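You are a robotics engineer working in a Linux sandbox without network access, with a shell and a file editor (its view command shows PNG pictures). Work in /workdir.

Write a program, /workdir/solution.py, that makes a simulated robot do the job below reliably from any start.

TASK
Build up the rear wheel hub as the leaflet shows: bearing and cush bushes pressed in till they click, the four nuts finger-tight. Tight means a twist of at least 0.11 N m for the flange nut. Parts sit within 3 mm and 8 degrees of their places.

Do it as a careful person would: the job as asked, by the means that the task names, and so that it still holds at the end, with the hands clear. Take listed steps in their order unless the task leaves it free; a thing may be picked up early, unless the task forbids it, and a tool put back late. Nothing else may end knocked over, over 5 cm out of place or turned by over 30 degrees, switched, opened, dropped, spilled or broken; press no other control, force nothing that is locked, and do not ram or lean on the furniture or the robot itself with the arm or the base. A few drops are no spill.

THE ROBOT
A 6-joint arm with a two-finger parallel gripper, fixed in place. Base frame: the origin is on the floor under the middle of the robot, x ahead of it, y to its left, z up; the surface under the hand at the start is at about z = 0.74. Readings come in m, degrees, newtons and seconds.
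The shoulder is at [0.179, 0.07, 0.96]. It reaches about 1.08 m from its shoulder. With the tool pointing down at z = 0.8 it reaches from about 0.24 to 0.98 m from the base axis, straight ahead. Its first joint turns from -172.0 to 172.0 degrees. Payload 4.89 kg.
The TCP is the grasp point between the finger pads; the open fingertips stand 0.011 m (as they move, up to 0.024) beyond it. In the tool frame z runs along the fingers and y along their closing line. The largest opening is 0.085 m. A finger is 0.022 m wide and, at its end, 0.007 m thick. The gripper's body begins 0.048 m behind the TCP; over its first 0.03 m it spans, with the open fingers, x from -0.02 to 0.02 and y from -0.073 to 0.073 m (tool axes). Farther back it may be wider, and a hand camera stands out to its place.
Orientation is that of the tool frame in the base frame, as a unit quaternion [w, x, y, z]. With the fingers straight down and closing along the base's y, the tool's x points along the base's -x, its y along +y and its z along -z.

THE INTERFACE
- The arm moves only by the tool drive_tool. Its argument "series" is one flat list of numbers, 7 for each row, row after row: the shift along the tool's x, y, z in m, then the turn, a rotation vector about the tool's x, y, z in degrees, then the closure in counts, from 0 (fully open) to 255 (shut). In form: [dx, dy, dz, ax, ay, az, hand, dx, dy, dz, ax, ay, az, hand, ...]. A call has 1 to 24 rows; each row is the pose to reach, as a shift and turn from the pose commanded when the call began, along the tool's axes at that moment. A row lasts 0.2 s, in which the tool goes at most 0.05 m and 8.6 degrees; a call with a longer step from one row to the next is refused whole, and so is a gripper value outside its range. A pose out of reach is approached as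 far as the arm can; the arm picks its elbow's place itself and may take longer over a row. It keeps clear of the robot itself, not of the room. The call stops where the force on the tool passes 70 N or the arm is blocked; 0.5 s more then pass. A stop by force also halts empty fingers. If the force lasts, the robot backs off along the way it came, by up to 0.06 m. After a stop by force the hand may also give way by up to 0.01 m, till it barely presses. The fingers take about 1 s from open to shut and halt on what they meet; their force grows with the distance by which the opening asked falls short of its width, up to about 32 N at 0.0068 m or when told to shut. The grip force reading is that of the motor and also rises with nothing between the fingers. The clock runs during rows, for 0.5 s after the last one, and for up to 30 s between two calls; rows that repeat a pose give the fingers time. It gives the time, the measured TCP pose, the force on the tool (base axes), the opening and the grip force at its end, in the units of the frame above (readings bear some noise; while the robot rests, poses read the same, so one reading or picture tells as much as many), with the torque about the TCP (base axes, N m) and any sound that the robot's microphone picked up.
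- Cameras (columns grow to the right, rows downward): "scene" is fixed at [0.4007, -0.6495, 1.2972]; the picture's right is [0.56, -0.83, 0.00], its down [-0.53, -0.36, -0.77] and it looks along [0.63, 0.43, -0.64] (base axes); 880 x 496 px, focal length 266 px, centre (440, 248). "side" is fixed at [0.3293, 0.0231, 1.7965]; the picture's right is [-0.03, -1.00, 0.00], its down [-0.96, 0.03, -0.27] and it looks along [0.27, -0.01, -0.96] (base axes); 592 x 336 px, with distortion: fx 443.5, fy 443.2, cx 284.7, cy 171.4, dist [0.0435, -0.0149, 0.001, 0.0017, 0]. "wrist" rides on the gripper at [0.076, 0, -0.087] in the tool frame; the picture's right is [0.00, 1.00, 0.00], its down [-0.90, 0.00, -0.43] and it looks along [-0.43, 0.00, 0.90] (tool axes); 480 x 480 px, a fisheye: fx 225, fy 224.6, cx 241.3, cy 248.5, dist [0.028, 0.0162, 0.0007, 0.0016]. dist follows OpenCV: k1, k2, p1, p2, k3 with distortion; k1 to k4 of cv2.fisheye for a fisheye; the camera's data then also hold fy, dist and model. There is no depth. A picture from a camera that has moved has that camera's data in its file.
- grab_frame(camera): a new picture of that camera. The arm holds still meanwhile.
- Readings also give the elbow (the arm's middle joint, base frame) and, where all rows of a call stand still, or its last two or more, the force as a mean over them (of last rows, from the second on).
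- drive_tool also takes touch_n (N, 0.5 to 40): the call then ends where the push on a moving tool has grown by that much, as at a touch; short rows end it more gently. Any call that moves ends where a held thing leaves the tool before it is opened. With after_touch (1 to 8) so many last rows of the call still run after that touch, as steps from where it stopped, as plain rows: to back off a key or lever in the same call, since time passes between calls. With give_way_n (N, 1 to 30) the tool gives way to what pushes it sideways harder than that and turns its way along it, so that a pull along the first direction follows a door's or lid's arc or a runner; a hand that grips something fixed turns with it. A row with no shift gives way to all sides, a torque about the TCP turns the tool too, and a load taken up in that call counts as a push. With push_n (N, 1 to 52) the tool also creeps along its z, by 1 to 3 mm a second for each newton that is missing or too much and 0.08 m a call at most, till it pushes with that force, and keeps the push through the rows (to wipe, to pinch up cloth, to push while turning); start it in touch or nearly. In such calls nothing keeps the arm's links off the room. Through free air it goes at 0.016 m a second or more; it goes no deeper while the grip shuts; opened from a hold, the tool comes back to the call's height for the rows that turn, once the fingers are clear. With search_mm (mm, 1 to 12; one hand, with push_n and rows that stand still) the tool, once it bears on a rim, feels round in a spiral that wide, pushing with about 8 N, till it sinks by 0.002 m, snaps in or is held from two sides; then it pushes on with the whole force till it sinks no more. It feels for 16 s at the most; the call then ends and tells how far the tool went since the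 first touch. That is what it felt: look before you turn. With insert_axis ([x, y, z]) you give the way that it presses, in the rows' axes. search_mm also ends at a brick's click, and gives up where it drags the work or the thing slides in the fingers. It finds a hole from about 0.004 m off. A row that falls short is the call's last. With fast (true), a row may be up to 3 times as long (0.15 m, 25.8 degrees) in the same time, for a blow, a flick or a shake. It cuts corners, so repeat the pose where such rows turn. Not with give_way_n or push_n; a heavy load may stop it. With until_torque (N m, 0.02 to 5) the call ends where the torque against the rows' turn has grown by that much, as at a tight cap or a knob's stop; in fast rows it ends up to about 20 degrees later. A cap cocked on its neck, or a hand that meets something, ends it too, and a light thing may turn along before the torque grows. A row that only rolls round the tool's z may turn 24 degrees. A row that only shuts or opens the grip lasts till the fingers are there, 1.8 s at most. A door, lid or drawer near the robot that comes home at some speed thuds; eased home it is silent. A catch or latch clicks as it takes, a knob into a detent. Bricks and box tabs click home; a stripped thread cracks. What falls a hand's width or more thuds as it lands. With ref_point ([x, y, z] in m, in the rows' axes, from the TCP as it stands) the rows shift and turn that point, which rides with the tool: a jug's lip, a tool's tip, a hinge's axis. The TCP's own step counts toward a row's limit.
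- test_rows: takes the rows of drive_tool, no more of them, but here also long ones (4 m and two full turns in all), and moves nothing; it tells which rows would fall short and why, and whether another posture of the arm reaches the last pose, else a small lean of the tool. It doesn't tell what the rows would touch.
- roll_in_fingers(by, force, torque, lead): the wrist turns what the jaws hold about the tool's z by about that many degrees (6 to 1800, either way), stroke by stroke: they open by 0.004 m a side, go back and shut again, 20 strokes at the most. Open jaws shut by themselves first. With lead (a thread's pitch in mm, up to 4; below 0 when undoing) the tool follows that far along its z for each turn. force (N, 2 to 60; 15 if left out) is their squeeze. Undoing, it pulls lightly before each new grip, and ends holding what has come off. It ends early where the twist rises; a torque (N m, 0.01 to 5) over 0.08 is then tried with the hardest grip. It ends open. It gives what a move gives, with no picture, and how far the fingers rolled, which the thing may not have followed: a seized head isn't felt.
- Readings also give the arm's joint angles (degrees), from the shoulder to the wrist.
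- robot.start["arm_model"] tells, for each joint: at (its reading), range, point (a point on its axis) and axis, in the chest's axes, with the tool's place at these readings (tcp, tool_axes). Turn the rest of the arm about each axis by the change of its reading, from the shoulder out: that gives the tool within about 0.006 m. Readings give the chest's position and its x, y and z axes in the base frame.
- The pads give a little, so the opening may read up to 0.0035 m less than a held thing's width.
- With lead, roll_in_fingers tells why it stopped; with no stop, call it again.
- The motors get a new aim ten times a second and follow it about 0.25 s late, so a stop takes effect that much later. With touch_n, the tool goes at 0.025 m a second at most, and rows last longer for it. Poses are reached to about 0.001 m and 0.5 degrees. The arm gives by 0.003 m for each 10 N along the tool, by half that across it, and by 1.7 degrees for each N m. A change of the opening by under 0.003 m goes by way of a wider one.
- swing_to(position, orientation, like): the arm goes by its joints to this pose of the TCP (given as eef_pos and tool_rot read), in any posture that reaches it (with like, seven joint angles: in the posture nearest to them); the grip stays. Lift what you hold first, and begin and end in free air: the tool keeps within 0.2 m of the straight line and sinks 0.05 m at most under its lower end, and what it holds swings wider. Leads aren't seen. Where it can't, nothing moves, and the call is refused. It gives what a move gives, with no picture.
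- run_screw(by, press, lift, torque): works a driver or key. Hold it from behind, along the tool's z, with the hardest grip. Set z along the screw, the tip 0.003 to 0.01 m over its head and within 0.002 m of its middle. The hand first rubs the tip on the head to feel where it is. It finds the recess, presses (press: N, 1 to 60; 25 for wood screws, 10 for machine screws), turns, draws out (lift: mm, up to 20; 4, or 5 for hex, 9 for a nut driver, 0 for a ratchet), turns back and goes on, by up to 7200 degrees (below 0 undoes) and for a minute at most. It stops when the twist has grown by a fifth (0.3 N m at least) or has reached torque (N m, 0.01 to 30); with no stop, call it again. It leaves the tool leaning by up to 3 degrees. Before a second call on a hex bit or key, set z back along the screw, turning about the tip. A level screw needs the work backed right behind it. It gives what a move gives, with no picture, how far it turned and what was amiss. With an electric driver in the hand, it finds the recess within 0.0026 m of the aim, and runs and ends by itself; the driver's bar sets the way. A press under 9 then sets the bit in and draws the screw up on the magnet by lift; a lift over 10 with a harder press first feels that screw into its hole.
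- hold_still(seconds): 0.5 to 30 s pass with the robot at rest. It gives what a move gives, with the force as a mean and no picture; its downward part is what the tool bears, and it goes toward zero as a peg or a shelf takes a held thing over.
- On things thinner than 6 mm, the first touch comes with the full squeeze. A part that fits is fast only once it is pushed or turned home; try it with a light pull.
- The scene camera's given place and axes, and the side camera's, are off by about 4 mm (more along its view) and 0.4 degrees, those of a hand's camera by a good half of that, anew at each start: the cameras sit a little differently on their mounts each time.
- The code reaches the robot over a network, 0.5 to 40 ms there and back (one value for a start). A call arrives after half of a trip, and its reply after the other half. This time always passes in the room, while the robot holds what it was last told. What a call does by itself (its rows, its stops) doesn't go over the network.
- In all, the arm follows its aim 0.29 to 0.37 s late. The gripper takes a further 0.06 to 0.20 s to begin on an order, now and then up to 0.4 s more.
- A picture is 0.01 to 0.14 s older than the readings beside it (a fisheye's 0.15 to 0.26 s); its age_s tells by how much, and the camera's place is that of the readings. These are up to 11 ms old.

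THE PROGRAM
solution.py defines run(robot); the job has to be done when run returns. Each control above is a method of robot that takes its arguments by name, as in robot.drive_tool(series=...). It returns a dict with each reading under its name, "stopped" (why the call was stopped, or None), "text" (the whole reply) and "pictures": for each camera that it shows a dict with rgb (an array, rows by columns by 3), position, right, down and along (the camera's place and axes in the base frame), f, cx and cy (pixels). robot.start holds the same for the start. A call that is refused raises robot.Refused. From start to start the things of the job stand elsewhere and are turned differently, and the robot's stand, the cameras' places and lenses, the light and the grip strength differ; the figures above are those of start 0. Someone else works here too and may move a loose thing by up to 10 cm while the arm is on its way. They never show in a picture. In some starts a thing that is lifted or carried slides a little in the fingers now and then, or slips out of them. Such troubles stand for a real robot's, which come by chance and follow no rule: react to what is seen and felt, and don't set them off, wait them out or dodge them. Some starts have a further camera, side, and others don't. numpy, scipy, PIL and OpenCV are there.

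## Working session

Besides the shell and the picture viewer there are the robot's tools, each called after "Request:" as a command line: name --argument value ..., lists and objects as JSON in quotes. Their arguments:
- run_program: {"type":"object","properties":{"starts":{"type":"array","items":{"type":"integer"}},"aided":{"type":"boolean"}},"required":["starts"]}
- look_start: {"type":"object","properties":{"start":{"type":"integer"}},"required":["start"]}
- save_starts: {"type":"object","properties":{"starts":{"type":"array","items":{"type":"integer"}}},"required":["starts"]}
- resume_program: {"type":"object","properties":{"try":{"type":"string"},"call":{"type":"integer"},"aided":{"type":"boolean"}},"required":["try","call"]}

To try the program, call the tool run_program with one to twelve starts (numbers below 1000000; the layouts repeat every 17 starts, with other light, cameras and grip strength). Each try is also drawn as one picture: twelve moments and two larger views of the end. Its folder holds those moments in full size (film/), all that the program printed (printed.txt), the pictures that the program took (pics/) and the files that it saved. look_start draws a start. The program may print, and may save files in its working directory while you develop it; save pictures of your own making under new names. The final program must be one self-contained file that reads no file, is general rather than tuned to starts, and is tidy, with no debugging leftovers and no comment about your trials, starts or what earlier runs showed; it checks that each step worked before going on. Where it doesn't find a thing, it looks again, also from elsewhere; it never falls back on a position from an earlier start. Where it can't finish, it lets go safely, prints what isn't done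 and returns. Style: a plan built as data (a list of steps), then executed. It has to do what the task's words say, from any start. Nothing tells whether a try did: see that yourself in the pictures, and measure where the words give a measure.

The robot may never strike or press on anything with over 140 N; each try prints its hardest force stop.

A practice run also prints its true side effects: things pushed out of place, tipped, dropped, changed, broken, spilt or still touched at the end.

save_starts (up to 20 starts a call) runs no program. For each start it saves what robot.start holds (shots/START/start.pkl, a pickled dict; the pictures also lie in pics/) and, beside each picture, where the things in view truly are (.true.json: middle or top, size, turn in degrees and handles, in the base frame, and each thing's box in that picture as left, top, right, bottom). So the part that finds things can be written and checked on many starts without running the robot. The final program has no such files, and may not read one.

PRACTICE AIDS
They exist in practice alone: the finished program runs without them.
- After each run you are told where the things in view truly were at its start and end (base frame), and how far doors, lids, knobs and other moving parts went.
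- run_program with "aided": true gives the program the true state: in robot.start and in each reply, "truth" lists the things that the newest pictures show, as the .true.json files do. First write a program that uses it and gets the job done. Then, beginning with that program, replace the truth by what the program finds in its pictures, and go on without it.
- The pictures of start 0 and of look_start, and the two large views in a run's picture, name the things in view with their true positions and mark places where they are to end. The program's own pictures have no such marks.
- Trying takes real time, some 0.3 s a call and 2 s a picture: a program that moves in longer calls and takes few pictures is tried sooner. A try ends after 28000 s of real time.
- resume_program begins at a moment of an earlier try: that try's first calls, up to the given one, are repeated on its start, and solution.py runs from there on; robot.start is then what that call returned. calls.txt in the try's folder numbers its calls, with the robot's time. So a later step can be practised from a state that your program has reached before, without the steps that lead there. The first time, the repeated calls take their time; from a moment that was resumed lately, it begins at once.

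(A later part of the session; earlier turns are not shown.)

```bash
cd /workdir && cat src/d_arm* src/e_hub* src/f_bench*
```

```text
# ---------------------------------------------------------------- moving

ARM_LENGTH, WRIST_LENGTH, WRIST_AHEAD, WRIST_ASIDE, WRIST_RANGE = 0.81, 0.242, 0.1, 0.133, 163


class Trouble(Exception):
    """Something has not gone as it should, and is worth another try."""


class Stuck(Exception):
    """The job cannot go on."""


class Arm:
    """The robot's controls in terms of poses; clicks counts the catches heard to take, less those heard to let go."""

    def __init__(self, robot):
        self.robot, self.reading = robot, robot.start
        self.closure, self.mount = 0.0, np.zeros(6)
        self.clicks, self.popped = 0, False
        self.shoulder = np.add(self.reading["chest position"], self.reading["arm_model"]["point"][0])

    def call(self, control, **arguments):
        try:
            self.reading = getattr(self.robot, control)(**arguments)
        except self.robot.Refused as refusal:
            raise Trouble(f"{control} was refused: {refusal}") from refusal
        heard = self.reading.get("heard") or ""
        self.clicks += heard.count("snap") - heard.count("pop")
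        self.popped |= "pop" in heard
        return self.reading["stopped"]

    @property
    def place(self):
        return np.array(self.reading["eef_pos"], float)

    @property
    def axes(self):
        return Rotation.from_quat(np.roll(self.reading["tool_rot"], -1)).as_matrix()

    @property
    def opening(self):
        return self.reading["opening"]

    @property
    def pose(self):
        """The pose as measured, with the yaw counted as the wrist is wound."""
        joints = self.reading["joint angles"]
        wound = joints[0] - joints[-1]
        yaw, tilt, cant = Rotation.from_matrix(self.axes * [-1, 1, -1]).as_euler("ZYX", degrees=True)
        return Pose(self.place, wound + wrap(yaw - wound), -tilt, cant)

    def step_to(self, pose):
        turn = Rotation.from_matrix(self.axes.T @ pose.axes).as_rotvec(degrees=True)
        return *((pose.place - self.place) @ self.axes), *turn

    def drive(self, steps, **options):
        """Runs these steps, each a shift and a turn in the tool's axes; tells why they were stopped, if they were."""
        return self.call("drive_tool", series=[float(number) for step in steps for number in (*step, self.closure)], **options)

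    def first_joint(self, pose):
        """The angle of the first joint at this pose, and by how much the pose lies beyond arm's length."""
        wrist = pose.backed_off(WRIST_LENGTH).place - self.shoulder
        out = math.sqrt(max(wrist[0] ** 2 + wrist[1] ** 2 - WRIST_ASIDE ** 2, 0))
        angle = bearing_of(wrist) - math.degrees(math.atan2(WRIST_ASIDE, out))
        lean = math.atan2(pose.axes[:, 2] @ heading(angle), -pose.axes[2, 2])
        return angle, math.hypot(out - WRIST_AHEAD * math.cos(lean), wrist[2] - WRIST_AHEAD * math.sin(lean)) - ARM_LENGTH

    def reaches(self, pose):
        angle, beyond = self.first_joint(pose)
        return beyond <= 0 and abs(pose.yaw - angle) <= WRIST_RANGE

    def within_reach(self, pose):
        """The pose, drawn in toward the shoulder as far as needed."""
        return pose.shifted(-1.2 * max(0, self.first_joint(pose)[1]) * heading(bearing_of(pose.place - self.shoulder)))

    def move(self, *goals, step=0.047):
        """Goes through free air on straight lines and comes to rest."""
        poses = [self.pose]
        for goal in goals:
            poses += poses[-1].way_to(goal, step, 7.8)
        poses = poses[1:] + poses[-1:]
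        for first in range(0, len(poses), 22):
            if self.drive(map(self.step_to, poses[first:first + 22])):
                raise Trouble(f"the arm was stopped: {self.reading['stopped']}")

    def settle(self, goal):
        """Takes up a pose close by as exactly as the arm can."""
        self.call("swing_to", position=goal.place.tolist(), like=self.reading["joint angles"],
                  orientation=np.roll(Rotation.from_matrix(goal.axes).as_quat(), 1).tolist())

    def feel(self, shift, force, step=0.001):
        """Makes this shift slowly till the push has grown by this force; tells whether it has."""
        count = min(24, math.ceil(np.linalg.norm(shift) / step))
        return bool(self.drive([(*(shift @ self.axes) * (row + 1) / count, 0, 0, 0) for row in range(count)], touch_n=force))

    def set_opening(self, opening):
        """Sets the opening that the next move takes up."""
        self.closure = float(np.clip(255 * (1 - opening / 0.085), 0, 255))

    def grip(self, opening):
        self.set_opening(opening)
        self.drive([np.zeros(6)])

    def look(self):
        return View(self.robot.grab_frame(camera="wrist")["pictures"]["wrist"], self.pose, self.opening, self.mount)

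    def look_from(self, *poses):
        self.move(*poses)
        return self.look()


# ---------------------------------------------------------------- the hub


@dataclass
class Hub:
    """The middle of the hub's top face, and the heading from the bench's front to its back, in line with two pockets."""
    top: np.ndarray
    turn: float

    @property
    def table(self):
        return self.top[2] - HUB_HEIGHT

    def spot(self, back, left, height):
        """A point given from the hub's foot."""
        return self.top + back * heading(self.turn) + left * heading(self.turn + 90) + (height - HUB_HEIGHT) * UP

    def offsets(self, point):
        """How far a point lies behind the hub, and to its left."""
        return (point - self.top) @ heading(self.turn), (point - self.top) @ heading(self.turn + 90)


def find_hub(arm):
    """Sweeps the room till the hub's holes show, and returns their rough place."""
    level = NOMINAL_TABLE + HUB_HEIGHT
    arm.set_opening(0.085)
    arm.move(Pose(at_height(arm.place, NOMINAL_TABLE + 0.36), arm.pose.yaw))
    for radius, bearings in ((0.55, (-65, -30, 5, 40)), (0.62, (-82, -48, -12, 22, 58))):
        bearings = sorted(bearings, reverse=bearing_of(arm.place) > np.mean(bearings))
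        views = [arm.look_from(Pose(at_height(radius * heading(way), NOMINAL_TABLE + 0.36), way, 20)) for way in bearings]
        top, _, likeness = match_holes(views, brightness, Grid((0.45, 0), 0.85, 0.003), level, HUB_HOLES, 0.053, range(0, 90, 15))
        if likeness < 0.6:
            continue
        facing = bearing_of(top)
        view = arm.look_from(Pose(top + 0.2 * UP, facing), Pose(top + 0.11 * UP, facing))
        top, turn, likeness = match_holes([view], brightness, Grid(top, 0.085, 0.001), level, HUB_HOLES, 0.053, range(0, 90, 3))
        if likeness > 0.5:
            return Hub(top, facing + wrap(turn - facing, 90))
        arm.move(Pose(top + 0.27 * UP, facing))
    raise Trouble("the hub is nowhere to be seen")


def measure_hub(arm, hub):
    """Touches the hub and views it all round, which gives both its place and the error of the camera's mount."""
    arm.set_opening(0)
    beside_pockets = hub.top + POCKET_RING * heading(hub.turn + 135)
    arm.move(Pose(beside_pockets + 0.05 * UP, hub.turn + 45))
    if not arm.feel(-0.045 * UP, 2):
        raise Trouble("the hub's top is not where it was seen")
    level = arm.place[2] - fingertip(0)
    arm.set_opening(0.085)
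    hub = Hub(at_height(hub.top, level), hub.turn)
    views = [arm.look_from(Pose(hub.spot(back, left, HUB_HEIGHT + height), hub.turn + yaw)) for back, left, height, yaw in (
        (0, 0, 0.075, 45), (0, 0, 0.075, 120), (0, 0, 0.15, 90), (0, 0.08, 0.12, 0), (0, -0.08, 0.12, 0),
        (0, 0, 0.075, -40), (0, 0, 0.075, -120), (0, -0.06, 0.15, -90), (0, 0, 0.12, -20))]

    def holes(view, values):
        view.correct(values[3:])
        return [view.project(circle(at_height(values, level) + centre, radius)) for centre, radius in mark_centres(HUB_HOLES, values[2])]

    fit = fit_outlines(views, holes, [*hub.top[:2], hub.turn, *np.zeros(6)], [0.002, 0.002, 2, *[0.002] * 3, *[0.005] * 3], (7, 3, 1.5))
    if fit.support < 0.5:
        raise Trouble("the hub's holes do not show clearly")
    arm.mount = fit.values[3:]
    return Hub(at_height(fit.values, level), fit.values[2])


# ---------------------------------------------------------------- the bench


@dataclass(eq=False)
class Part:
    """A loose part and the middle of its foot; until it has been seen from close by, its kind is a guess."""
    kind: Kind
    foot: np.ndarray
    turn: float = 0.0
    known: bool = False


def warmth(view, points):
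    """Well over 0 on brass, well under 0 on blue."""
    return view.sample(view.tint, points) @ [1, -1]


def colour_of(views, part):
    kind = part.kind
    points = np.concatenate([circle(part.foot + up * kind.height * UP, out * kind.radius, 12)
                             for up, out in ((1, 0.3), (1, 0.7), (0.6, 0.7), (0.3, 0.5))])
    coldest, warmest = np.median([np.percentile(warmth(view, points), (20, 80)) for view in views], 0)
    return "blue" if coldest < -0.2 else "brass" if warmest > 0.35 else "black"


def has_seal(view, foot):
    """Whether the broad blue seal of a bearing shows there."""
    return all(np.mean(warmth(view, circle(foot + BEARING.height * UP, radius)) < -0.2) > 0.75 for radius in (0.0105, 0.0145))


def fit_part(views, part, reaches):
    """The part as the views show it near where it is thought to be, and the share of its outline that fits."""
    kind, level = part.kind, part.foot[2]

    def clouds(view, values):
        return [view.project(points + at_height(values, level)) for points in kind.outlines(values[2])]

    fit = fit_outlines(views, clouds, [*part.foot[:2], part.turn], [0.003, 0.003, 3], reaches, 0 if kind.marks else 3)
    return Part(kind, at_height(fit.values, level), fit.values[2]), fit.support


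def recognise(views, foot, reaches):
    """The small part that stands near this foot, and the share of its outline that fits."""
    guesses = [Part(kind, foot) for kind in SMALL_KINDS]
    fits = [fit_part(views, guess, reaches) for guess in guesses if colour_of(views, guess) == guess.kind.colour]
    return max([(part, support) for part, support in fits if colour_of(views, part) == part.kind.colour],
               key=lambda fit: fit[1], default=(None, 0))


def find_sprocket(views, grid, table):
    """The sprocket, on its board or on the bare table, and its likeness."""
    top, turn, likeness = max((match_holes(views, greyness, grid, table + rest + SPROCKET.height, SPROCKET_HOLES, 0.066,
                                           np.arange(0, 90, 3000 * grid.cell)) for rest in (BOARD_HEIGHT, 0)), key=lambda match: match[2])
    return Part(SPROCKET, top - SPROCKET.height * UP, turn), likeness


def turn_of_carrier(view, foot):
    """The rough turn of the carrier, from where its studs shine."""
    rings = foot + 0.036 * UP + (STUD_RING + np.linspace(-0.003, 0.003, 5))[:, None, None] * ring(180)
    shine = np.where(view.shows(rings), view.sample(brightness(view), rings), np.nan)
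    shine = np.nan_to_num(shine - np.nanmedian(shine)).mean(0).reshape(4, 45).sum(0)
    return 2 * ndimage.gaussian_filter1d(shine, 2, mode="wrap").argmax() - 45


def examine(view, part, table):
    """What a close view shows where this part is thought to be, and the share of its outline that fits."""
    reaches = (8, 3, 2)
    if part.kind is SPROCKET:
        return fit_part([view], find_sprocket([view], Grid(part.foot, 0.085, 0.001), table)[0], reaches[1:])
    if part.kind is CARRIER:
        foot = fit_part([view], Part(CARRIER_DISC, part.foot), reaches)[0].foot
        return fit_part([view], Part(CARRIER, foot, turn_of_carrier(view, foot)), reaches[1:])
    found, support = recognise([view], part.foot, reaches)
    return (None, 0) if found and found.kind is BEARING and not has_seal(view, found.foot) else (found, support)


def bore_offset(view, kind, top):
    """How far along the tool's x the bore of a part in the fingers shows from where its top is thought to be."""
    offsets = np.arange(-0.007, 0.007, 0.0001)
    centres = (top + offsets[:, None] * view.pose.axes[:, 0])[:, None]
    outside, inside = (view.sample(brightness(view), centres + (kind.bore + more) * ring(40)) for more in (0.0007, -0.0007))
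    return offsets[(np.abs(outside - inside) if kind.square else outside - inside).mean(1).argmax()]


def disc(radius, size=None):
    span = np.arange(-round(size or radius), round(size or radius) + 1)
    return (np.hypot(span, span[:, None]) <= radius).astype(np.uint8)


def large_patches(mask, side):
    """What of the mask a square of so many cells a side can cover, turned any way."""
    span = np.arange(-side, side + 1)
    squares = [np.maximum(np.abs(span * x + span[:, None] * y), np.abs(span * y - span[:, None] * x)) <= side / 2
               for x, y, _ in ring(40)[:10]]
    return np.any([cv2.morphologyEx(mask.astype(np.uint8), cv2.MORPH_OPEN, square.astype(np.uint8)) for square in squares], 0)


def peaks(image, size, least):
    return np.argwhere((image == ndimage.maximum_filter(image, size)) & (image > least))


class Bench:
    """A map of the bench round the hub, made from views of it: the loose parts, and how high other things stand."""

    def __init__(self, hub, views, earlier=None):
        self.hub, self.views = hub, views
        self.grid = Grid(hub.top, 0.56, 0.002, hub.turn)
        self.points = self.grid.points(hub.table)
        self.back, self.left = hub.offsets(self.points)
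        self.plate = np.maximum(np.abs(self.back), np.abs(self.left)) < PLATE_HALF + 0.002
        self.covered = np.maximum(self.hull(0.004), self.hull(0.018) * self.hull(0.03)) * ~self.plate
        self.large = large_patches(self.covered > 0.4, 24)
        sprocket, likeness = find_sprocket(views, Grid(hub.top, 0.5, 0.003), hub.table)
        self.parts = self.find_carrier() + [sprocket] * int(likeness > 0.55) + self.find_small_parts()
        self.low = self.low_things()
        self.tall = earlier.tall if earlier else self.tall_things()

    def hull(self, height):
        """How far each cell at this height is covered in all the views that show it."""
        points = self.points + height * UP
        return np.min([np.where(view.shows(points), view.sample(view.cover, points), 1) for view in self.views], 0).clip(0, 1)

    def around(self, point, radius):
        return np.hypot(*np.moveaxis(self.points - point, -1, 0)[:2]) <= radius

    def best_views(self, point):
        """The nearest views in which neither the hand nor the hub hides the point."""
        def hidden(view):
            ray = point + np.linspace(0, 0.4, 40)[:, None] * (view.place - point) - self.hub.top
            return np.any((np.hypot(ray[:, 0], ray[:, 1]) < 0.07) & (ray[:, 2] < 0.01)) or not view.shows(circle(point, 0.012)).all()
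        return sorted((view for view in self.views if not hidden(view)), key=lambda view: apart(view.place, point))[:3]

    def find_small_parts(self):
        small = self.covered * ~ndimage.binary_dilation(self.large, iterations=2) * (np.abs(self.left) < 0.53)
        parts = []
        for cell in peaks(cv2.GaussianBlur(small, (0, 0), 3.5), 11, 0.17):
            foot = self.grid.point(cell, self.hub.table)
            views = self.best_views(foot)
            part, support = recognise(views, foot, (4, 2, 1.3)) if views else (None, 0)
            if support > 0.4 and all(apart(part.foot, other.foot) > 0.015 for other in parts):
                parts.append(part)
        return parts

    def find_carrier(self):
        covered = self.hull(0.022) * ~self.plate
        inner, rim = disc(26).astype(np.float32), (disc(37) - disc(30, 37)).astype(np.float32)
        roundness = cv2.filter2D(covered, -1, inner / inner.sum()) - cv2.filter2D(covered, -1, rim / rim.sum())
        return [Part(CARRIER, self.grid.point(cell, self.hub.table)) for cell in peaks(roundness, 30, 0.62)]

    def low_things(self):
        """The heights of what is neither a part nor the hub, all counted as low."""
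        heights = np.where(ndimage.binary_opening(self.covered > 0.4, np.ones((3, 3))), 0.03, 0.0)
        for part in self.parts:
            if part.kind is SPROCKET:
                heights[self.around(part.foot, 0.125) & (heights > 0)] = 0.01
            else:
                heights[self.around(part.foot, 1.3 * part.kind.radius + 0.004)] = 0
        return np.maximum(heights, self.plate * PLATE_HEIGHT).astype(np.float32)

    def tall_things(self):
        """The heights of the wall and of the large things in front of it: leaflets, which lean back."""
        free = ndimage.binary_opening(self.low < 0.015, np.ones((3, 3)))
        wall = np.percentile(np.max(np.where(free, self.back, -1), 0), 75)
        standing = self.large & ~free & (self.back > 0.14) & (self.back < wall - 0.02) & (free.mean(0) > 0.2)
        front = ndimage.grey_erosion(np.min(np.where(standing, self.back, 1), 0), 5)
        return np.maximum(np.clip(2.9 * (self.back - front), 0, 0.28), self.back > wall).astype(np.float32)

    def heights(self, tiers, but):
        """How high things stand over the table, but for one part; tiers are (radius, height) of the hub as built so far."""
        heights = np.maximum(self.low, self.tall)
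        things = [(self.hub.top, *tier) for tier in tiers] + [
            (part.foot, part.kind.radius + 0.002, part.foot[2] - self.hub.table + part.kind.height + 0.004) for part in self.parts if part is not but]
        for centre, radius, height in things:
            np.maximum(heights, height, out=heights, where=self.around(centre, radius))
        return heights


class Space:
    """The room round a part, for planning how to get at it."""

    def __init__(self, bench, tiers, part):
        self.bench, self.grid, self.table = bench, bench.grid, bench.hub.table
        self.heights = bench.heights(tiers, part)
        self.margins = [cv2.dilate(self.heights + 0.002 * cells * (self.heights > 0.03), disc(cells)) for cells in (1, 3, 6)]
        self.room = ndimage.distance_transform_edt(self.heights == 0) * self.grid.cell

    def crowding(self, hand, poses):
        """A cost that grows as the hand comes nearer to other things in these poses, and is endless if it touches."""
        points = np.array([pose.to_room(hand) for pose in poses])
        heights, cells = points[..., 2] - self.table - 0.006 * (hand[:, 2] < -0.03), self.grid.cells(points)
        return (math.inf, 1.5, 0.4, 0)[sum(np.all(heights > margin[cells]) for margin in self.margins)]

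    def poor_sight(self, part, pose):
        """A cost for what hides a part from the camera at this pose, and for what shows behind it instead of the table."""
        camera = pose.to_room(CAMERA_PLACE)

        def blocked(height, span):
            rim = circle(part.foot + height * UP, part.kind.radius + 0.002, 8)
            rays = rim + np.linspace(*span, 30)[:, None, None] * (camera - rim)
            return np.any((rays[..., 2] > self.table) & (rays[..., 2] < self.table + self.heights[self.grid.cells(rays)]), 0).mean()

        return 2 * blocked(0.004, (0.05, 1)) + 0.5 * blocked(part.kind.height, (-0.5, 0))

    def free_spot(self):
        """A roomy place within easy reach, not far from the hub."""
        bench = self.bench
        easy = bench.around(np.zeros(3), 0.8) & ~bench.around(np.zeros(3), 0.42) & (bench.back < 0.05)
        merit = np.where(easy, np.minimum(self.room, 0.11) - 0.1 * np.hypot(bench.back, bench.left), -1)
        return self.grid.point(np.unravel_index(merit.argmax(), merit.shape), self.table)
```

```bash
cd /workdir && cat src/g_job*
```

```text
# ---------------------------------------------------------------- fetching parts

TRAVEL_HEIGHT, AISLE, FINGER_PLAY, DRAG_LENGTH = 0.19, 0.1, 0.014, 0.07
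SURVEY_POSES = ((0.06, 0, 0, 10), (0.06, 0.3, 0, 10), (-0.11, 0.3, 0, 5), (-0.11, 0, 0, 5), (-0.11, -0.3, 0, 5), (0.06, -0.3, 0, 10),
                (0.1, -0.08, -90, 0))  # behind the hub, to its left, yaw, tilt
TILTS = ((0,), (8, -8, 15, -15, 22, -22), (30, -30, 38, -38, 45, -45))


@dataclass
class Held:
    """A part in the fingers: its foot in the tool frame, its turn less the tool's yaw, and the tilt that keeps it upright."""
    kind: Kind
    foot: np.ndarray
    turn: float
    tilt: float
    shown: float = 0.0    # the offset of its bore in the picture, as it was taken

    def pose_for(self, foot, yaw):
        pose = Pose(foot, yaw, self.tilt)
        return pose.shifted(-pose.axes @ self.foot)

    def offset_in(self, view):
        return bore_offset(view, self.kind, view.pose.to_room(self.foot) + self.kind.height * UP)


def cheapest(options, cost):
    """The option that costs least, or None if none is possible."""
    least, best = min(((cost(option), option) for option in options), key=lambda pair: pair[0])
    return best if least < math.inf else None


class Workplace:
    """The arm at the bench: it knows the hub, what lies about, what it holds and which tries have failed where."""

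    def __init__(self, robot):
        self.arm = Arm(robot)
        self.hub = self.bench = self.held = None
        self.tiers = [(0.069, 0.08), (0.056, HUB_HEIGHT + 0.002)]
        self.surveys, self.in_doubt, self.failures, self.catches = 0, True, [], 0

    def travel(self, goal):
        """Goes to a pose over everything on the bench, keeping in front of the leaflets on the way."""
        def above(pose):
            return self.arm.within_reach(pose.shifted(max(0, self.hub.table + TRAVEL_HEIGHT - pose.place[2]) * UP))

        def in_aisle(pose):
            return self.arm.within_reach(pose.shifted(-max(0, self.hub.offsets(pose.place)[0] - AISLE) * heading(self.hub.turn)))

        start, end = above(self.arm.pose), above(goal)
        self.arm.move(start, in_aisle(start), in_aisle(end), end, self.arm.within_reach(goal))

    def survey(self):
        """Maps the bench, from other places each time."""
        self.arm.set_opening(0.085)
        aside = (0, 0.06, -0.06)[self.surveys % 3]
        views = []
        for back, left, yaw, tilt in SURVEY_POSES:
            self.travel(Pose(self.hub.spot(back, left + aside, 0.28), self.hub.turn + yaw, tilt))
            views.append(self.arm.look())
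        self.bench = Bench(self.hub, views, self.bench)
        self.surveys, self.in_doubt = self.surveys + 1, False
        LOG("survey", self)

    def failed_yaws(self, part):
        return [yaw for foot, yaw in self.failures if apart(foot, part.foot) < 0.02]

    def fail_at(self, part, why):
        self.failures.append((part.foot, self.arm.pose.yaw))
        raise Trouble(why)

    def choose(self, kind):
        """The likeliest part of this kind; the farther along the bench a thing lies, the likelier it is of another kit."""
        def doubt(part):
            if part.kind is not kind and (part.known or kind.square or part.kind.square or part.kind.colour != kind.colour):
                return math.inf
            mistaken = 0 if part.kind is kind or kind.colour == "brass" else 0.4 if kind is TUBE else 0.12
            aside = abs(self.hub.offsets(part.foot)[1])
            return aside + 0.3 * (aside > 0.42) + mistaken + 0.1 * len(self.failed_yaws(part)) - part.known

        if self.in_doubt:
            self.survey()
        part = cheapest(self.bench.parts, doubt) if self.bench.parts else None
        if part is None:
            raise Trouble(f"no {kind.name} is to be seen")
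        return part

    def hover_over(self, pose, kind):
        return self.arm.within_reach(pose.backed_off(0.05 + 0.75 * min(kind.radius, 0.054)))

    def approach_cost(self, space, part, hand, pose):
        """How awkward it is to look at a part and then to bring the hand to this pose at it."""
        if not self.arm.reaches(pose):
            return math.inf
        hover = self.hover_over(pose, part.kind)
        return (space.crowding(hand, (pose, pose.backed_off(0.025), hover)) + space.poor_sight(part, hover)
                + math.hypot(pose.tilt, pose.cant) / 15 + abs(pose.yaw - self.hub.turn) / 600
                + min(abs(pose.yaw - self.arm.pose.yaw), 20) / 100
                + sum(3 * max(0, 1 - abs(pose.yaw - yaw) / 50) for yaw in self.failed_yaws(part)))

    def plan_grasp(self, part, tilt_sets=TILTS):
        """The most upright grasp at which the hand is clear of everything else, or None."""
        kind, space = part.kind, Space(self.bench, self.tiers, part)
        hand = np.concatenate(hand_pieces(kind.width + FINGER_PLAY))
        line = at_height(part.foot, max(part.foot[2] + kind.height - kind.depth, self.hub.table + 0.001))
        yaws = part.turn + np.arange(-360, 361, 90) if kind.square else round(bearing_of(line), -1) + np.arange(-180, 181, 10)

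        def grasp_at(yaw, tilt):
            pose = Pose(line, yaw, tilt)
            return pose.shifted(pose.axes @ [-0.011 * math.sin(math.radians(tilt)), kind.aside, -fingertip(kind.width)])

        grasps = (cheapest([grasp_at(yaw, tilt) for yaw in yaws for tilt in tilts], partial(self.approach_cost, space, part, hand))
                  for tilts in tilt_sets)
        return next(filter(None, grasps), None)

    def plan_drag(self, part):
        """Where the shut fingers, leaning any way, can bear on a part's top, and the shift that takes it into the open."""
        space, hand = Space(self.bench, self.tiers, part), np.concatenate(hand_pieces(0))
        top, facing = part.foot + part.kind.height * UP, bearing_of(part.foot)

        def bearing_on_top(yaw, way, lean):
            pose = Pose.leaning(top, facing + yaw, facing + way, lean)
            points = pose.to_room(hand)
            return pose.shifted(top - points[points[:, 2] < points[:, 2].min() + 0.0005].mean(0))

        def shift_cost(shift):
            way = np.linspace(0.1, 1, 7)[:, None] * shift
            poses, room = [pose.shifted(by) for by in way], space.room[space.grid.cells(part.foot + way)]
            if room.min() < part.kind.radius + 0.003 or not all(map(self.arm.reaches, poses)):
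                return math.inf
            return 0.01 * space.crowding(hand, poses) + 0.4 * shift @ heading(facing) - min(room[-1], 0.06)

        pose = cheapest([bearing_on_top(yaw, way, lean) for yaw in range(-135, 136, 15) for way in (-10, 0, 10, 20)
                         for lean in (15, 22, 30, 38, 44, 50)], partial(self.approach_cost, space, part, hand))
        shift = cheapest(DRAG_LENGTH * ring(24), shift_cost) if pose else None
        if shift is None:
            self.fail_at(part, f"the hand cannot get at the {part.kind.name}")
        return pose, shift

    def hover(self, pose, kind, opening):
        self.arm.set_opening(opening)
        goal, now = self.hover_over(pose, kind), self.arm.pose
        if np.linalg.norm(goal.place - now.place) > 0.03 or np.linalg.norm(goal.angles - now.angles) > 15:
            self.travel(goal)

    def inspect(self, part):
        """Looks at a part from close by and corrects the map."""
        grasp = self.plan_grasp(part)
        self.hover(grasp or self.plan_drag(part)[0], part.kind, part.kind.width + FINGER_PLAY if grasp else 0)
        found, support = examine(self.arm.look(), part, self.hub.table)
        LOG("inspect", self, part, found, support)
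        if support < 0.6:
            self.fail_at(part, f"the {part.kind.name} is not where it was seen")
        part.kind, part.foot, part.turn, part.known = found.kind, found.foot, found.turn, True

    def drag(self, part):
        """Slides a part that cannot be grasped where it is."""
        arm = self.arm
        pose, shift = self.plan_drag(part)
        self.hover(pose, part.kind, 0)
        arm.move(pose.shifted(0.006 * UP))
        arm.settle(pose.shifted(0.006 * UP))
        if arm.feel(-0.014 * UP, 4):
            LOG("drag", self, pose, shift, arm.place - pose.place)
            arm.drive([(*(shift @ arm.axes) * row / 12, 0, 0, 0) for row in range(1, 13)])
            LOG("dragged", self, arm.reading["contact_force"])
            part.foot = part.foot + shift
        arm.move(arm.within_reach(arm.pose.shifted(0.02 * UP)))

    def take(self, part, grasp):
        arm, kind = self.arm, part.kind
        self.hover(grasp, kind, kind.width + FINGER_PLAY)
        approach = grasp.backed_off(kind.depth + 0.008)
        arm.move(approach)
        arm.settle(approach)
        if arm.feel(grasp.place - approach.place, 4, 0.003) and np.linalg.norm(arm.place - grasp.place) > 0.002:
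            arm.move(self.hover_over(grasp, kind))
            self.fail_at(part, f"the fingers met something at the {kind.name}")
        arm.grip(0)
        if abs(arm.opening - kind.width) > 0.0035:
            arm.grip(kind.width + FINGER_PLAY)
            arm.move(self.hover_over(grasp, kind))
            self.fail_at(part, f"the fingers missed the {kind.name}")
        foot = (part.foot - arm.place) @ arm.axes
        held = self.held = Held(kind, np.array([foot[0], -kind.aside, foot[2]]), part.turn - arm.pose.yaw, grasp.tilt)
        self.bench.parts.remove(part)
        if not held.tilt:
            offset = held.offset_in(arm.look())
            held.shown = offset if kind.square else 0.0
            held.foot[0] += offset - held.shown
            LOG("bore", self, offset)
        LOG("took", self, grasp)
        arm.move(arm.within_reach(arm.pose.shifted(0.03 * UP)))
        self.check_hold()

    def check_hold(self):
        kind = self.held.kind
        if self.arm.opening < kind.width - 0.005:
            self.held = None
            raise Trouble(f"the {kind.name} has slipped out of the fingers")

    def check_slide(self):
        self.check_hold()
        held = self.held
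        slide = held.offset_in(self.arm.look()) - held.shown
        LOG("slide", self, slide)
        if abs(slide) > (0.0022 if held.kind is SPROCKET else 0.001):
            raise Trouble(f"the {held.kind.name} has slid in the fingers")

    def let_go(self):
        """Opens the fingers a little and draws them back."""
        width, self.held = self.held.kind.width, None
        self.arm.grip(width + 0.01)
        self.arm.move(self.arm.pose.backed_off(0.035))

    def put_down(self):
        """Sets what is held on a free place of the table."""
        held = self.held
        part = Part(held.kind, Space(self.bench, self.tiers, None).free_spot(), self.hub.turn + held.turn, True)
        grasp = self.plan_grasp(part, [(held.tilt,)])
        self.travel(held.pose_for(part.foot + 0.02 * UP, grasp.yaw if grasp else self.hub.turn))
        self.check_hold()
        self.arm.feel(-0.035 * UP, 2)
        self.check_hold()
        self.let_go()
        self.bench.parts.append(part)

    def fetch(self, kind):
        """Ends with a part of this kind held upright; one that cannot be had so is first moved to a better place."""
        for _ in range(10):
            part = self.choose(kind)
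            self.inspect(part)
            if part.kind is not kind:
                continue
            grasp = self.plan_grasp(part)
            if grasp is None:
                self.drag(part)
                continue
            self.take(part, grasp)
            if not self.held.tilt:
                return
            self.put_down()
        raise Trouble(f"no {kind.name} could be taken")

    def recover(self):
        """Frees the hand after a trouble. Unless a part was simply put down again, the map is then in doubt."""
        self.in_doubt = True
        try:
            if self.held:
                self.arm.move(self.arm.within_reach(self.arm.pose.shifted(0.03 * UP)))
                self.check_hold()
                self.put_down()
                self.in_doubt = False
        except Trouble as trouble:
            print(trouble)
            if self.held:
                self.recover()
```

```bash
cd /workdir && cat src/h_steps* dev/log.py dev/io_.py dev/shots.py dev/t11.py dev/ed.py dev/res.py dev/x_res.py
```

```text
# ---------------------------------------------------------------- fitting parts

TRIES, RUN_DOWN = 8, 2050


@dataclass(frozen=True)
class Fitting:
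    """A part and its place: so far from the hub's axis, that way from the hub's turn; heights count from the hub's top."""
    name: str
    kind: Kind
    finish: Callable
    mouth: float      # where the part's foot meets what it goes into
    entered: float    # where the foot is safely in
    lowest: float     # how far the hand brings the foot down
    seated: float     # the part's top when it is home
    spread: float = 0.0
    way: float = 0.0
    tier: tuple = ()  # (radius, height) of what the hand must keep clear of afterwards

    def point(self, hub, height):
        return hub.top + self.spread * heading(hub.turn + self.way) + height * UP

    def carry_out(self, work):
        work.fetch(self.kind)
        insert(work, self)
        self.finish(work, self)
        work.tiers += [self.tier] * bool(self.tier)


@dataclass(frozen=True)
class Check:
    """A step that makes sure of earlier work."""
    name: str
    carry_out: Callable


def insert(work, step):
    """Brings the part that is held over its place and lowers it in; if it meets the rim, it is tried a little aside."""
    arm, hub, held = work.arm, work.hub, work.held
    yaw = hub.turn - wrap(held.turn, 90) * held.kind.square
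    force, pace = (2, 0.0005) if held.kind is NUT else (5, 0.0015)

    def foot_height():
        return (arm.pose.to_room(held.foot) - hub.top)[2]

    work.travel(held.pose_for(step.point(hub, step.mouth + 0.012), yaw))
    for aside in (0, 0.0008, -0.0008):
        work.check_slide()
        LOG("inhand", work, step)
        arm.settle(held.pose_for(step.point(hub, step.mouth + 0.003) + aside * heading(yaw), yaw))
        for share in (1, 1, 1.6):
            arm.feel((step.lowest - foot_height()) * UP, share * force, pace)
            LOG("lowered", work, step, foot_height())
            work.check_hold()
            if foot_height() < step.entered:
                return
        arm.move(held.pose_for(step.point(hub, step.mouth + 0.012), yaw), step=0.005)
    raise Trouble("it does not go in")


def press(work, point, force, yaw=None):
    """Presses with shut fingers on something whose top should be at this point; returns how much higher it is."""
    arm = work.arm
    pose = Pose(point + fingertip(0) * UP, arm.pose.yaw if yaw is None else yaw)
    arm.set_opening(0)
    arm.move(Pose(at_height(pose.place, max(arm.place[2], pose.place[2] + 0.02)), pose.yaw))
    arm.grip(0)
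    arm.feel(pose.place - arm.place - 0.012 * UP, force, 0.002)
    excess = arm.place[2] - pose.place[2]
    arm.move(pose.shifted(0.035 * UP))
    LOG("top", work, force, excess)
    return excess


def press_home(work, point, forces, clicked=lambda: True):
    """Lets the part go and presses it, harder each time, till its top is at this point."""
    work.let_go()
    for force in forces:
        excess = press(work, point, force)
        if excess < -0.0015:
            raise Trouble("it is not at its place")
        if excess < 0.0012 and clicked():
            return
    raise Stuck("it does not go home")


def drop_in(work, step):
    press_home(work, step.point(work.hub, step.seated), (4, 12, 25))


def lay_on(work, step):
    """For a part with an open middle, which is felt on its face, on either side."""
    side = 0.033 * heading(work.arm.pose.yaw + 90)
    press_home(work, step.point(work.hub, step.seated) + side, (4, 12, 25))
    if abs(press(work, step.point(work.hub, step.seated) - side, 4)) > 0.0015:
        raise Stuck("it does not lie flat")


def press_in(work, step):
    arm = work.arm
    enough = min(arm.clicks, work.catches) + 1
    press_home(work, step.point(work.hub, step.seated), (12, 25, 38), lambda: arm.clicks >= enough)
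    work.catches += 1


def screw_on(work, step):
    """Turns the nut down stroke by stroke, bearing on it lightly as it sinks, till the twist tells that it is tight."""
    arm = work.arm
    work.held, turned = None, 0.0

    def roll(by, rate, sink, **options):
        count, before = min(24, math.ceil(abs(by) / rate)), arm.pose.yaw
        angles = np.arange(1, count + 1) * np.clip(by / count, -rate, rate)
        stopped = arm.drive([(0, 0, sink + THREAD_PITCH * max(angle, 0) / 360, 0, 0, angle) for angle in angles], **options)
        return before - arm.pose.yaw, stopped

    def take_hold():
        arm.grip(0.024)
        roll(-140 - arm.reading["joint angles"][-1], 23.9, -bearing_down)
        arm.grip(0.0115 if turned < RUN_DOWN - 300 else 0)

    bearing_down = 0.0012
    sink = bearing_down
    for _ in range(20):
        room = 160 - arm.reading["joint angles"][-1]
        if room < 20:
            take_hold()
            LOG("regrip", work, arm.opening, arm.reading["grasp_force"])
            sink = bearing_down
            continue
        if turned < RUN_DOWN - 10:
            by, stopped = roll(min(room, RUN_DOWN - turned), 23.9, sink, until_torque=0.17)
        else:
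            by, stopped = roll(room, 5, sink, until_torque=0.17)
        turned, sink = turned + by, 0
        LOG("stroke", work, step, turned, stopped)
        if stopped:
            break
    else:
        raise Stuck("it does not get tight")
    arm.grip(0.024)
    arm.move(arm.pose.backed_off(0.035))


def reseat_bushes(work):
    """Work on the carrier can unlatch a bush: presses over each till all have clicked and none lets go any more."""
    arm, hub = work.arm, work.hub
    for force in (10, 10, 15, 22, 30):
        if arm.clicks >= work.catches and not arm.popped:
            return
        arm.popped = False
        for way in (180, 270, 0, 90):
            point, yaw = hub.top + 0.033 * heading(hub.turn + way) + 0.016 * UP, hub.turn + 90 * (way % 180 == 0)
            arm.set_opening(0)
            arm.move(Pose(at_height(arm.place, point[2] + 0.06), arm.pose.yaw), Pose(point + 0.06 * UP, yaw))
            press(work, point, force, yaw)
    if arm.clicks < work.catches:
        print("Not sure: a cush bush was heard to let go, and not to click again.")


PLAN = [
    Fitting("distance tube", TUBE, drop_in, -0.012, -0.02, -0.029, -0.012),
    Fitting("bearing", BEARING, press_in, 0, -0.0035, -0.005, 0),
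    *[Fitting(f"cush bush {count + 1}", BUSH, press_in, 0, -0.006, -0.0105, 0.002, POCKET_RING, 90 * count) for count in range(4)],
    Fitting("sprocket carrier", CARRIER, drop_in, 0.002, -0.014, -0.02, 0.022, tier=(0.056, 0.116)),
    Fitting("sprocket", SPROCKET, lay_on, 0.0255, 0.024, 0.017, 0.016, tier=(0.075, 0.106)),
    *[Fitting(f"flange nut {count + 1}", NUT, screw_on, 0.0255, 0.0245, 0.02, 0.028, STUD_RING, way, (0.056, 0.118))
      for count, way in enumerate((45, 225, 135, 315))],
    Check("bushes home under the nuts", reseat_bushes),
    Fitting("axle collar", COLLAR, drop_in, 0.0215, 0.016, 0.011, 0.034),
    Check("bushes home at the end", reseat_bushes),
]


def persist(work, step):
    for _ in range(TRIES):
        try:
            return step.carry_out(work)
        except Trouble as trouble:
            print(f"{step.name}: {trouble}")
            LOG("trouble", work)
            work.recover()
    raise Stuck("too many tries have failed")


def run(robot):
    work = Workplace(robot)
    LOG("begin", work)
    left = list(PLAN)
    try:
        work.hub = measure_hub(work.arm, find_hub(work.arm))
        while left:
            persist(work, left[0])
            left.pop(0)
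    except (Trouble, Stuck) as trouble:
        print(f"Stopped at {left[0].name}: {trouble}. Not done: {', '.join(step.name for step in left)}.")
    if work.hub:
        work.travel(Pose(work.hub.spot(-0.1, 0, 0.25), work.hub.turn))
    LOG("end", work)


# ---- development log
import pickle
np.set_printoptions(precision=4, suppress=True, linewidth=200)
_NAMES = {'distance tube': TUBE, 'wheel bearing': BEARING, 'cush bush': BUSH, 'flange nut': NUT, 'axle collar': COLLAR, 'sprocket carrier': CARRIER, 'bright drive sprocket': SPROCKET}
_S = dict(log=None, shots=[], truth=[], n=0)
_print = print
def _w(*a):
    if _S['log'] is None: _S['log'] = open('log.txt', 'w')
    _print(*[round(float(x), 4 if abs(x) < 0.1 else 2) if isinstance(x, (float, np.floating)) else x for x in a], file=_S['log'], flush=True)
def print(*a):
    _w('PRINT', *a); _print(*a)
def _mm(v): return (np.asarray(v) * 1000).round(1).tolist()
_call = Arm.call
def _logged(self, control, **k):
    r = _call(self, control, **k)
    _S['n'] += 1
    if self.reading.get('heard'): _w('      heard', self.reading['heard'], 'at', self.reading['clock'])
    if r and 'as much as was ask' not in r: _w('      stop:', r[:90], 'at', self.reading['clock'], _mm(self.place))
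    return r
Arm.call = _logged
def _look(self):
    r = self.robot.grab_frame(camera='wrist')
    _S['n'] += 1
    _S['truth'] = r.get('truth', [])
    _S['pic'] = r['pictures']['wrist']
    return View(r['pictures']['wrist'], self.pose, self.opening, self.mount)
Arm.look = _look
def _true(p, kind=None):
    T = [t for t in _S['truth'] if t['name'] in _NAMES and (kind is None or _NAMES[t['name']] is kind)]
    return min(T, key=lambda t: math.dist(t['centre'], p), default=None)
def _keep(tag, work, **k):
    a = work.arm
    _S['shots'].append(dict(tag=tag, pic=_S['pic'], place=a.place, axes=a.axes, yaw=a.pose.yaw, tilt=a.pose.tilt, cant=a.pose.cant, opening=a.opening, mount=a.mount, top=work.hub.top, turn=work.hub.turn, truth=_S['truth'], clock=a.reading['clock'], **k))
    with open('shots.pkl', 'ab') as f: pickle.dump(_S['shots'].pop(), f)
def LOG(tag, work, *a):
    arm = work.arm; t = '%5.0f #%d %s' % (arm.reading['clock'], _S['n'], tag)
    if tag == 'survey':
        _w(t, 'hub', work.hub.top, work.hub.turn, [p.kind.name[-4:] for p in work.bench.parts])
    elif tag == 'inspect':
        part, found, support = a
        T = _true((found or part).foot)
        _keep(tag, work, kind=part.kind.name, foot=part.foot, pturn=part.turn)
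        _w(t, part.kind.name, '->', found and found.kind.name, support, 'yaw/tilt', round(arm.pose.yaw), round(arm.pose.tilt), round(arm.pose.cant), 'at', (found or part).foot[:2], 'turn', found and found.turn,
           *(['| true', T['name'], _mm((found or part).foot[:2] - T['centre'][:2]), T['yaw'], T['tilt']] if T else []))
    elif tag == 'took':
        _w(t, work.held.kind.name, 'opening', arm.opening, 'foot', _mm(work.held.foot), 'off', _mm(arm.place - a[0].place), 'yaw/tilt', a[0].yaw, a[0].tilt)
    elif tag == 'inhand':
        h = work.held
        foot = arm.place + arm.axes @ h.foot
        _keep(tag, work, kind=h.kind.name, foot=foot, pturn=arm.pose.yaw + h.turn, hfoot=h.foot)
        T = _true(foot, h.kind)
        _w(t, 'opening', arm.opening, *(['true-thought', _mm((np.array(T['centre']) - foot - (T['size'][2] / 2 if T['tilt'] < 45 else 0) * UP) @ arm.axes), 'turn', wrap(T['yaw'] - arm.pose.yaw - h.turn, 90) * h.kind.square, 'tilt', T['tilt']] if T else []))
    elif tag == 'lowered':
        h = work.held
        _w(t, a[0].name, 'reached', a[1] * 1000, 'off', _mm(arm.place + arm.axes @ h.foot - a[0].point(work.hub, a[1]))[:2], 'F', arm.reading['contact_force'])
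    elif tag == 'top':
        _w(t, a[0], 'N excess', a[1] * 1000, 'clicks', arm.clicks)
    elif tag == 'stroke':
        r = arm.reading
        _w(t, round(a[1]), _mm(arm.place - a[0].point(work.hub, 0)), 'lean', _mm(arm.axes[:2, 2]), 'F', r['contact_force'], 'T', r['torque'], 'op', r['opening'], 'STOP' if a[2] else '')
    elif tag in ('trouble', 'end') and work.hub:
        arm.look(); _keep(tag, work)
        _w(t, 'clicks', arm.clicks, [(x['name'][-4:], x['centre'], x['tilt']) for x in _S['truth'] if x['name'] in _NAMES and (x['tilt'] > 2 or tag == 'end' and apart(x['centre'], work.hub.top) > 0.06)])
    else:
        _w(t, *a)
import json, glob, cv2, numpy as np, re
def load(f):
    d=json.load(open(f[:-4]+'.json')); d['rgb']=cv2.imread(f)[:,:,::-1].copy(); return d
def wrist(run): return sorted(glob.glob(f'/workdir/runs/{run}/pics/*wrist.png'))
def truth(layout):
    T={}
    for f in glob.glob(f'/workdir/shots/{layout%17}/pics/*.true.json'):
        for t in json.load(open(f))['things']:
            T[(t['name'],round(t['centre'][0],2),round(t['centre'][1],2))]=t
    return list(T.values())
def lib(*parts):
    import types,sys
    src=''.join(open(f).read() for f in sorted(glob.glob('/workdir/src/[a-y]_*.py')) if not parts or f.split('/')[-1][0] in parts)
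    m=types.ModuleType('lib'); sys.modules['lib']=m; exec(compile(src,'lib','exec'),m.__dict__); return m
def view(L,f,opening=0.085,mount=np.zeros(6)):
    import math
    d=load(f)
    A=np.array([d['right'],d['down'],d['along']]).T
    c,s=math.cos(math.radians(25.5)),math.sin(math.radians(25.5))
    B=np.array([[0,1,0],[-c,0,-s],[-s,0,c]]).T
    R=A@B.T
    p=np.array(d['position'])-R@np.array([0.076,0,-0.087])
    yaw=math.degrees(math.atan2(-R[0,1],R[1,1])); tilt=math.degrees(math.asin(R[:,2]@L.heading(yaw)))
    return L.View(d,L.Pose(p,yaw,tilt),opening,np.array(mount))
HUBS={0:(0.66,0.03,0),1:(0.487,-0.52,-45),2:(0.81,-0.026,0),3:(0.523,-0.481,-45),4:(0.411,-0.59,-45),5:(0.559,-0.449,-45),6:(0.453,-0.557,-45),7:(0.454,-0.557,-45),8:(0.523,-0.56,-45),9:(0.66,-0.071,0),10:(0.454,-0.632,-45),11:(0.695,0.313,45),12:(0.815,0.025,0),13:(0.556,-0.521,-45),14:(0.526,-0.488,-45),15:(0.562,-0.521,-45),16:(0.478,0.451,50)}
np.set_printoptions(precision=4, suppress=True, linewidth=170)
def survey(L,run):
    import pickle
    h=pickle.load(open(f'/workdir/runs/{run}/hub.pkl','rb'))
    return L.Hub(h['top'],h['turn']),[view(L,f,0.085,h['mount']) for f in wrist(run)[-6:]]
def first_survey(L,run):
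    from shots import shots
    s=shots(run)[0]
    calls=[l.split() for l in open(f'/workdir/runs/{run}/calls.txt')]
    fs=wrist(run)
    vs=[view(L,f,0.085,s['mount']) for f in fs]
    hub=L.Hub(s['top'],s['turn'])
    hi=[i for i,v in enumerate(vs) if abs(v.pose.place[2]-hub.table-0.28)<0.004 and abs(L.wrap(v.pose.yaw-hub.turn,90))<2]
    return hub,[vs[i] for i in hi[:6 if run<'027' else 7]],s['mount']
import pickle, glob, cv2, numpy as np, math
def shots(pattern, tag=None):
    out=[]
    for f in sorted(glob.glob(f'/workdir/runs/{pattern}/shots.pkl')):
        with open(f,'rb') as h:
            while True:
                try: s=pickle.load(h)
                except EOFError: break
                s['run']=f.split('/')[-2]
                if tag is None or s['tag']==tag: out.append(s)
    return out
def sview(L,s): return L.View(s['pic'],L.Pose(s['place'],s['yaw'],s['tilt'],s.get('cant',0)),s['opening'],s['mount'])
def crop(v,p,half=50,zoom=3,text='',draw=()):
    c=v.project(p); M=np.array([[zoom,0,zoom*(half-c[0])],[0,zoom,zoom*(half-c[1])]],float)
    im=cv2.warpAffine(v.image.clip(0,255).astype(np.uint8),M,(int(2*half*zoom),)*2,flags=cv2.INTER_CUBIC)
    for pts in draw:
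        q=(v.project(pts)-c+half)*zoom
        cv2.polylines(im,[cv2.convexHull((q*8).astype(np.int32))],True,(255,0,255),1,cv2.LINE_AA,3)
    cv2.putText(im,text,(3,12),0,0.4,(255,255,0),1)
    return im
def sheet(ims,cols,f='/workdir/v/a.png'):
    ims=list(ims)
    while len(ims)%cols: ims.append(ims[0]*0)
    cv2.imwrite(f,np.vstack([np.hstack(ims[i:i+cols]) for i in range(0,len(ims),cols)])[:,:,::-1])
from io_ import *; from shots import *
import pickle,time,sys
L=lib(); L.LOG=lambda *a:None
class R: start=pickle.load(open('/workdir/shots/0/start.pkl','rb'))
N={'distance tube':'distance tube','wheel bearing':'bearing','cush bush':'cush bush','flange nut':'flange nut','axle collar':'axle collar','sprocket carrier':'sprocket carrier','bright drive sprocket':'sprocket'}
K={k.name:k for k in (*L.SMALL_KINDS,L.CARRIER,L.SPROCKET)}
for run in sys.argv[1:]:
    hub,vs,m=first_survey(L,run) if run>'021' else (*survey(L,run),0)
    w=L.Workplace(R); w.hub=hub; t=time.time(); w.bench=L.Bench(hub,vs); out=['%s %.0fs'%(run,time.time()-t)]
    used=set()
    for T in truth(int(run.split('start')[1])):
        if T['name'] not in N: continue
        p=min(w.bench.parts,key=lambda p:L.apart(p.foot,T['centre']))
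        if L.apart(p.foot,T['centre'])>0.012: out.append('MISSING '+T['name']+str(T['centre'])); continue
        used.add(id(p)); k=K[N[T['name']]]
        if p.kind is not k: out.append('%s>%s'%(k.name[-4:],p.kind.name[-4:]))
        p.kind=k; t=time.time(); g=w.plan_grasp(p)
        if g is None:
            try: pose,sh=w.plan_drag(p); out.append('DRAG %s %s %s %.0fs'%(k.name,pose.angles.round(),np.round(hub.offsets(hub.top+sh),3),time.time()-t))
            except L.Trouble as e: out.append(str(e))
        elif g.tilt: out.append('%s@%d'%(k.name[-4:],g.tilt))
    out.append('extra '+' '.join('%s%.2f'%(p.kind.name[-4:],hub.offsets(p.foot)[1]) for p in w.bench.parts if id(p) not in used))
    print(' | '.join(out),flush=True)
def sub(p,a,b):
    p='/workdir/src/'+p if '/' not in p else p
    s=open(p).read(); assert s.count(a)==1,(p,a[:60],s.count(a)); open(p,'w').write(s.replace(a,b))
def cut(p,a,b,new):
    p='/workdir/src/'+p if '/' not in p else p
    s=open(p).read(); i=s.index(a); j=s.index(b,i) if b else len(s); open(p,'w').write(s[:i]+new+s[j:])
"""res.py TRY FIRST_STEP [LAST] -> dev/x_res.py: a run() that goes on from that step of the plan."""
import sys; sys.path.insert(0,'/workdir/dev')
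from shots import shots
s=shots(sys.argv[1])[0]; i=int(sys.argv[2]); j=int(sys.argv[3]) if len(sys.argv)>3 else 99
open('/workdir/dev/x_res.py','w').write(f'''
_init = Workplace.__init__
def _resumed(self, robot):
    robot.start.setdefault('arm_model', {{'point': [[0.06, 0, 0]]}})
    _init(self, robot)
    self.arm.mount = np.array({s['mount'].tolist()})
    self.arm.clicks = min({i} - 1, 5)
    self.tiers += [step.tier for step in _PLAN[:{i}] if step.tier]
Workplace.__init__ = _resumed
find_hub = lambda *a: None
measure_hub = lambda *a: Hub(np.array({s['top'].tolist()}), {s['turn']})
_PLAN = PLAN
PLAN = PLAN[{i}:{j}]
''')

_init = Workplace.__init__
def _resumed(self, robot):
    robot.start.setdefault('arm_model', {'point': [[0.06, 0, 0]]})
    _init(self, robot)
    self.arm.mount = np.array([0.003022342322341182, 0.0003393455767745178, -0.0024644344807839237, -0.0011314309943173929, 0.004551562046303991, 0.0028127708576013554])
    self.arm.clicks = min(8 - 1, 5)
    self.tiers += [step.tier for step in _PLAN[:8] if step.tier]
Workplace.__init__ = _resumed
find_hub = lambda *a: None
measure_hub = lambda *a: Hub(np.array([0.8102027134372135, -0.020610831116615342, 0.8280666691169264]), -0.07562673664023302)
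_PLAN = PLAN
PLAN = PLAN[8:12]
```

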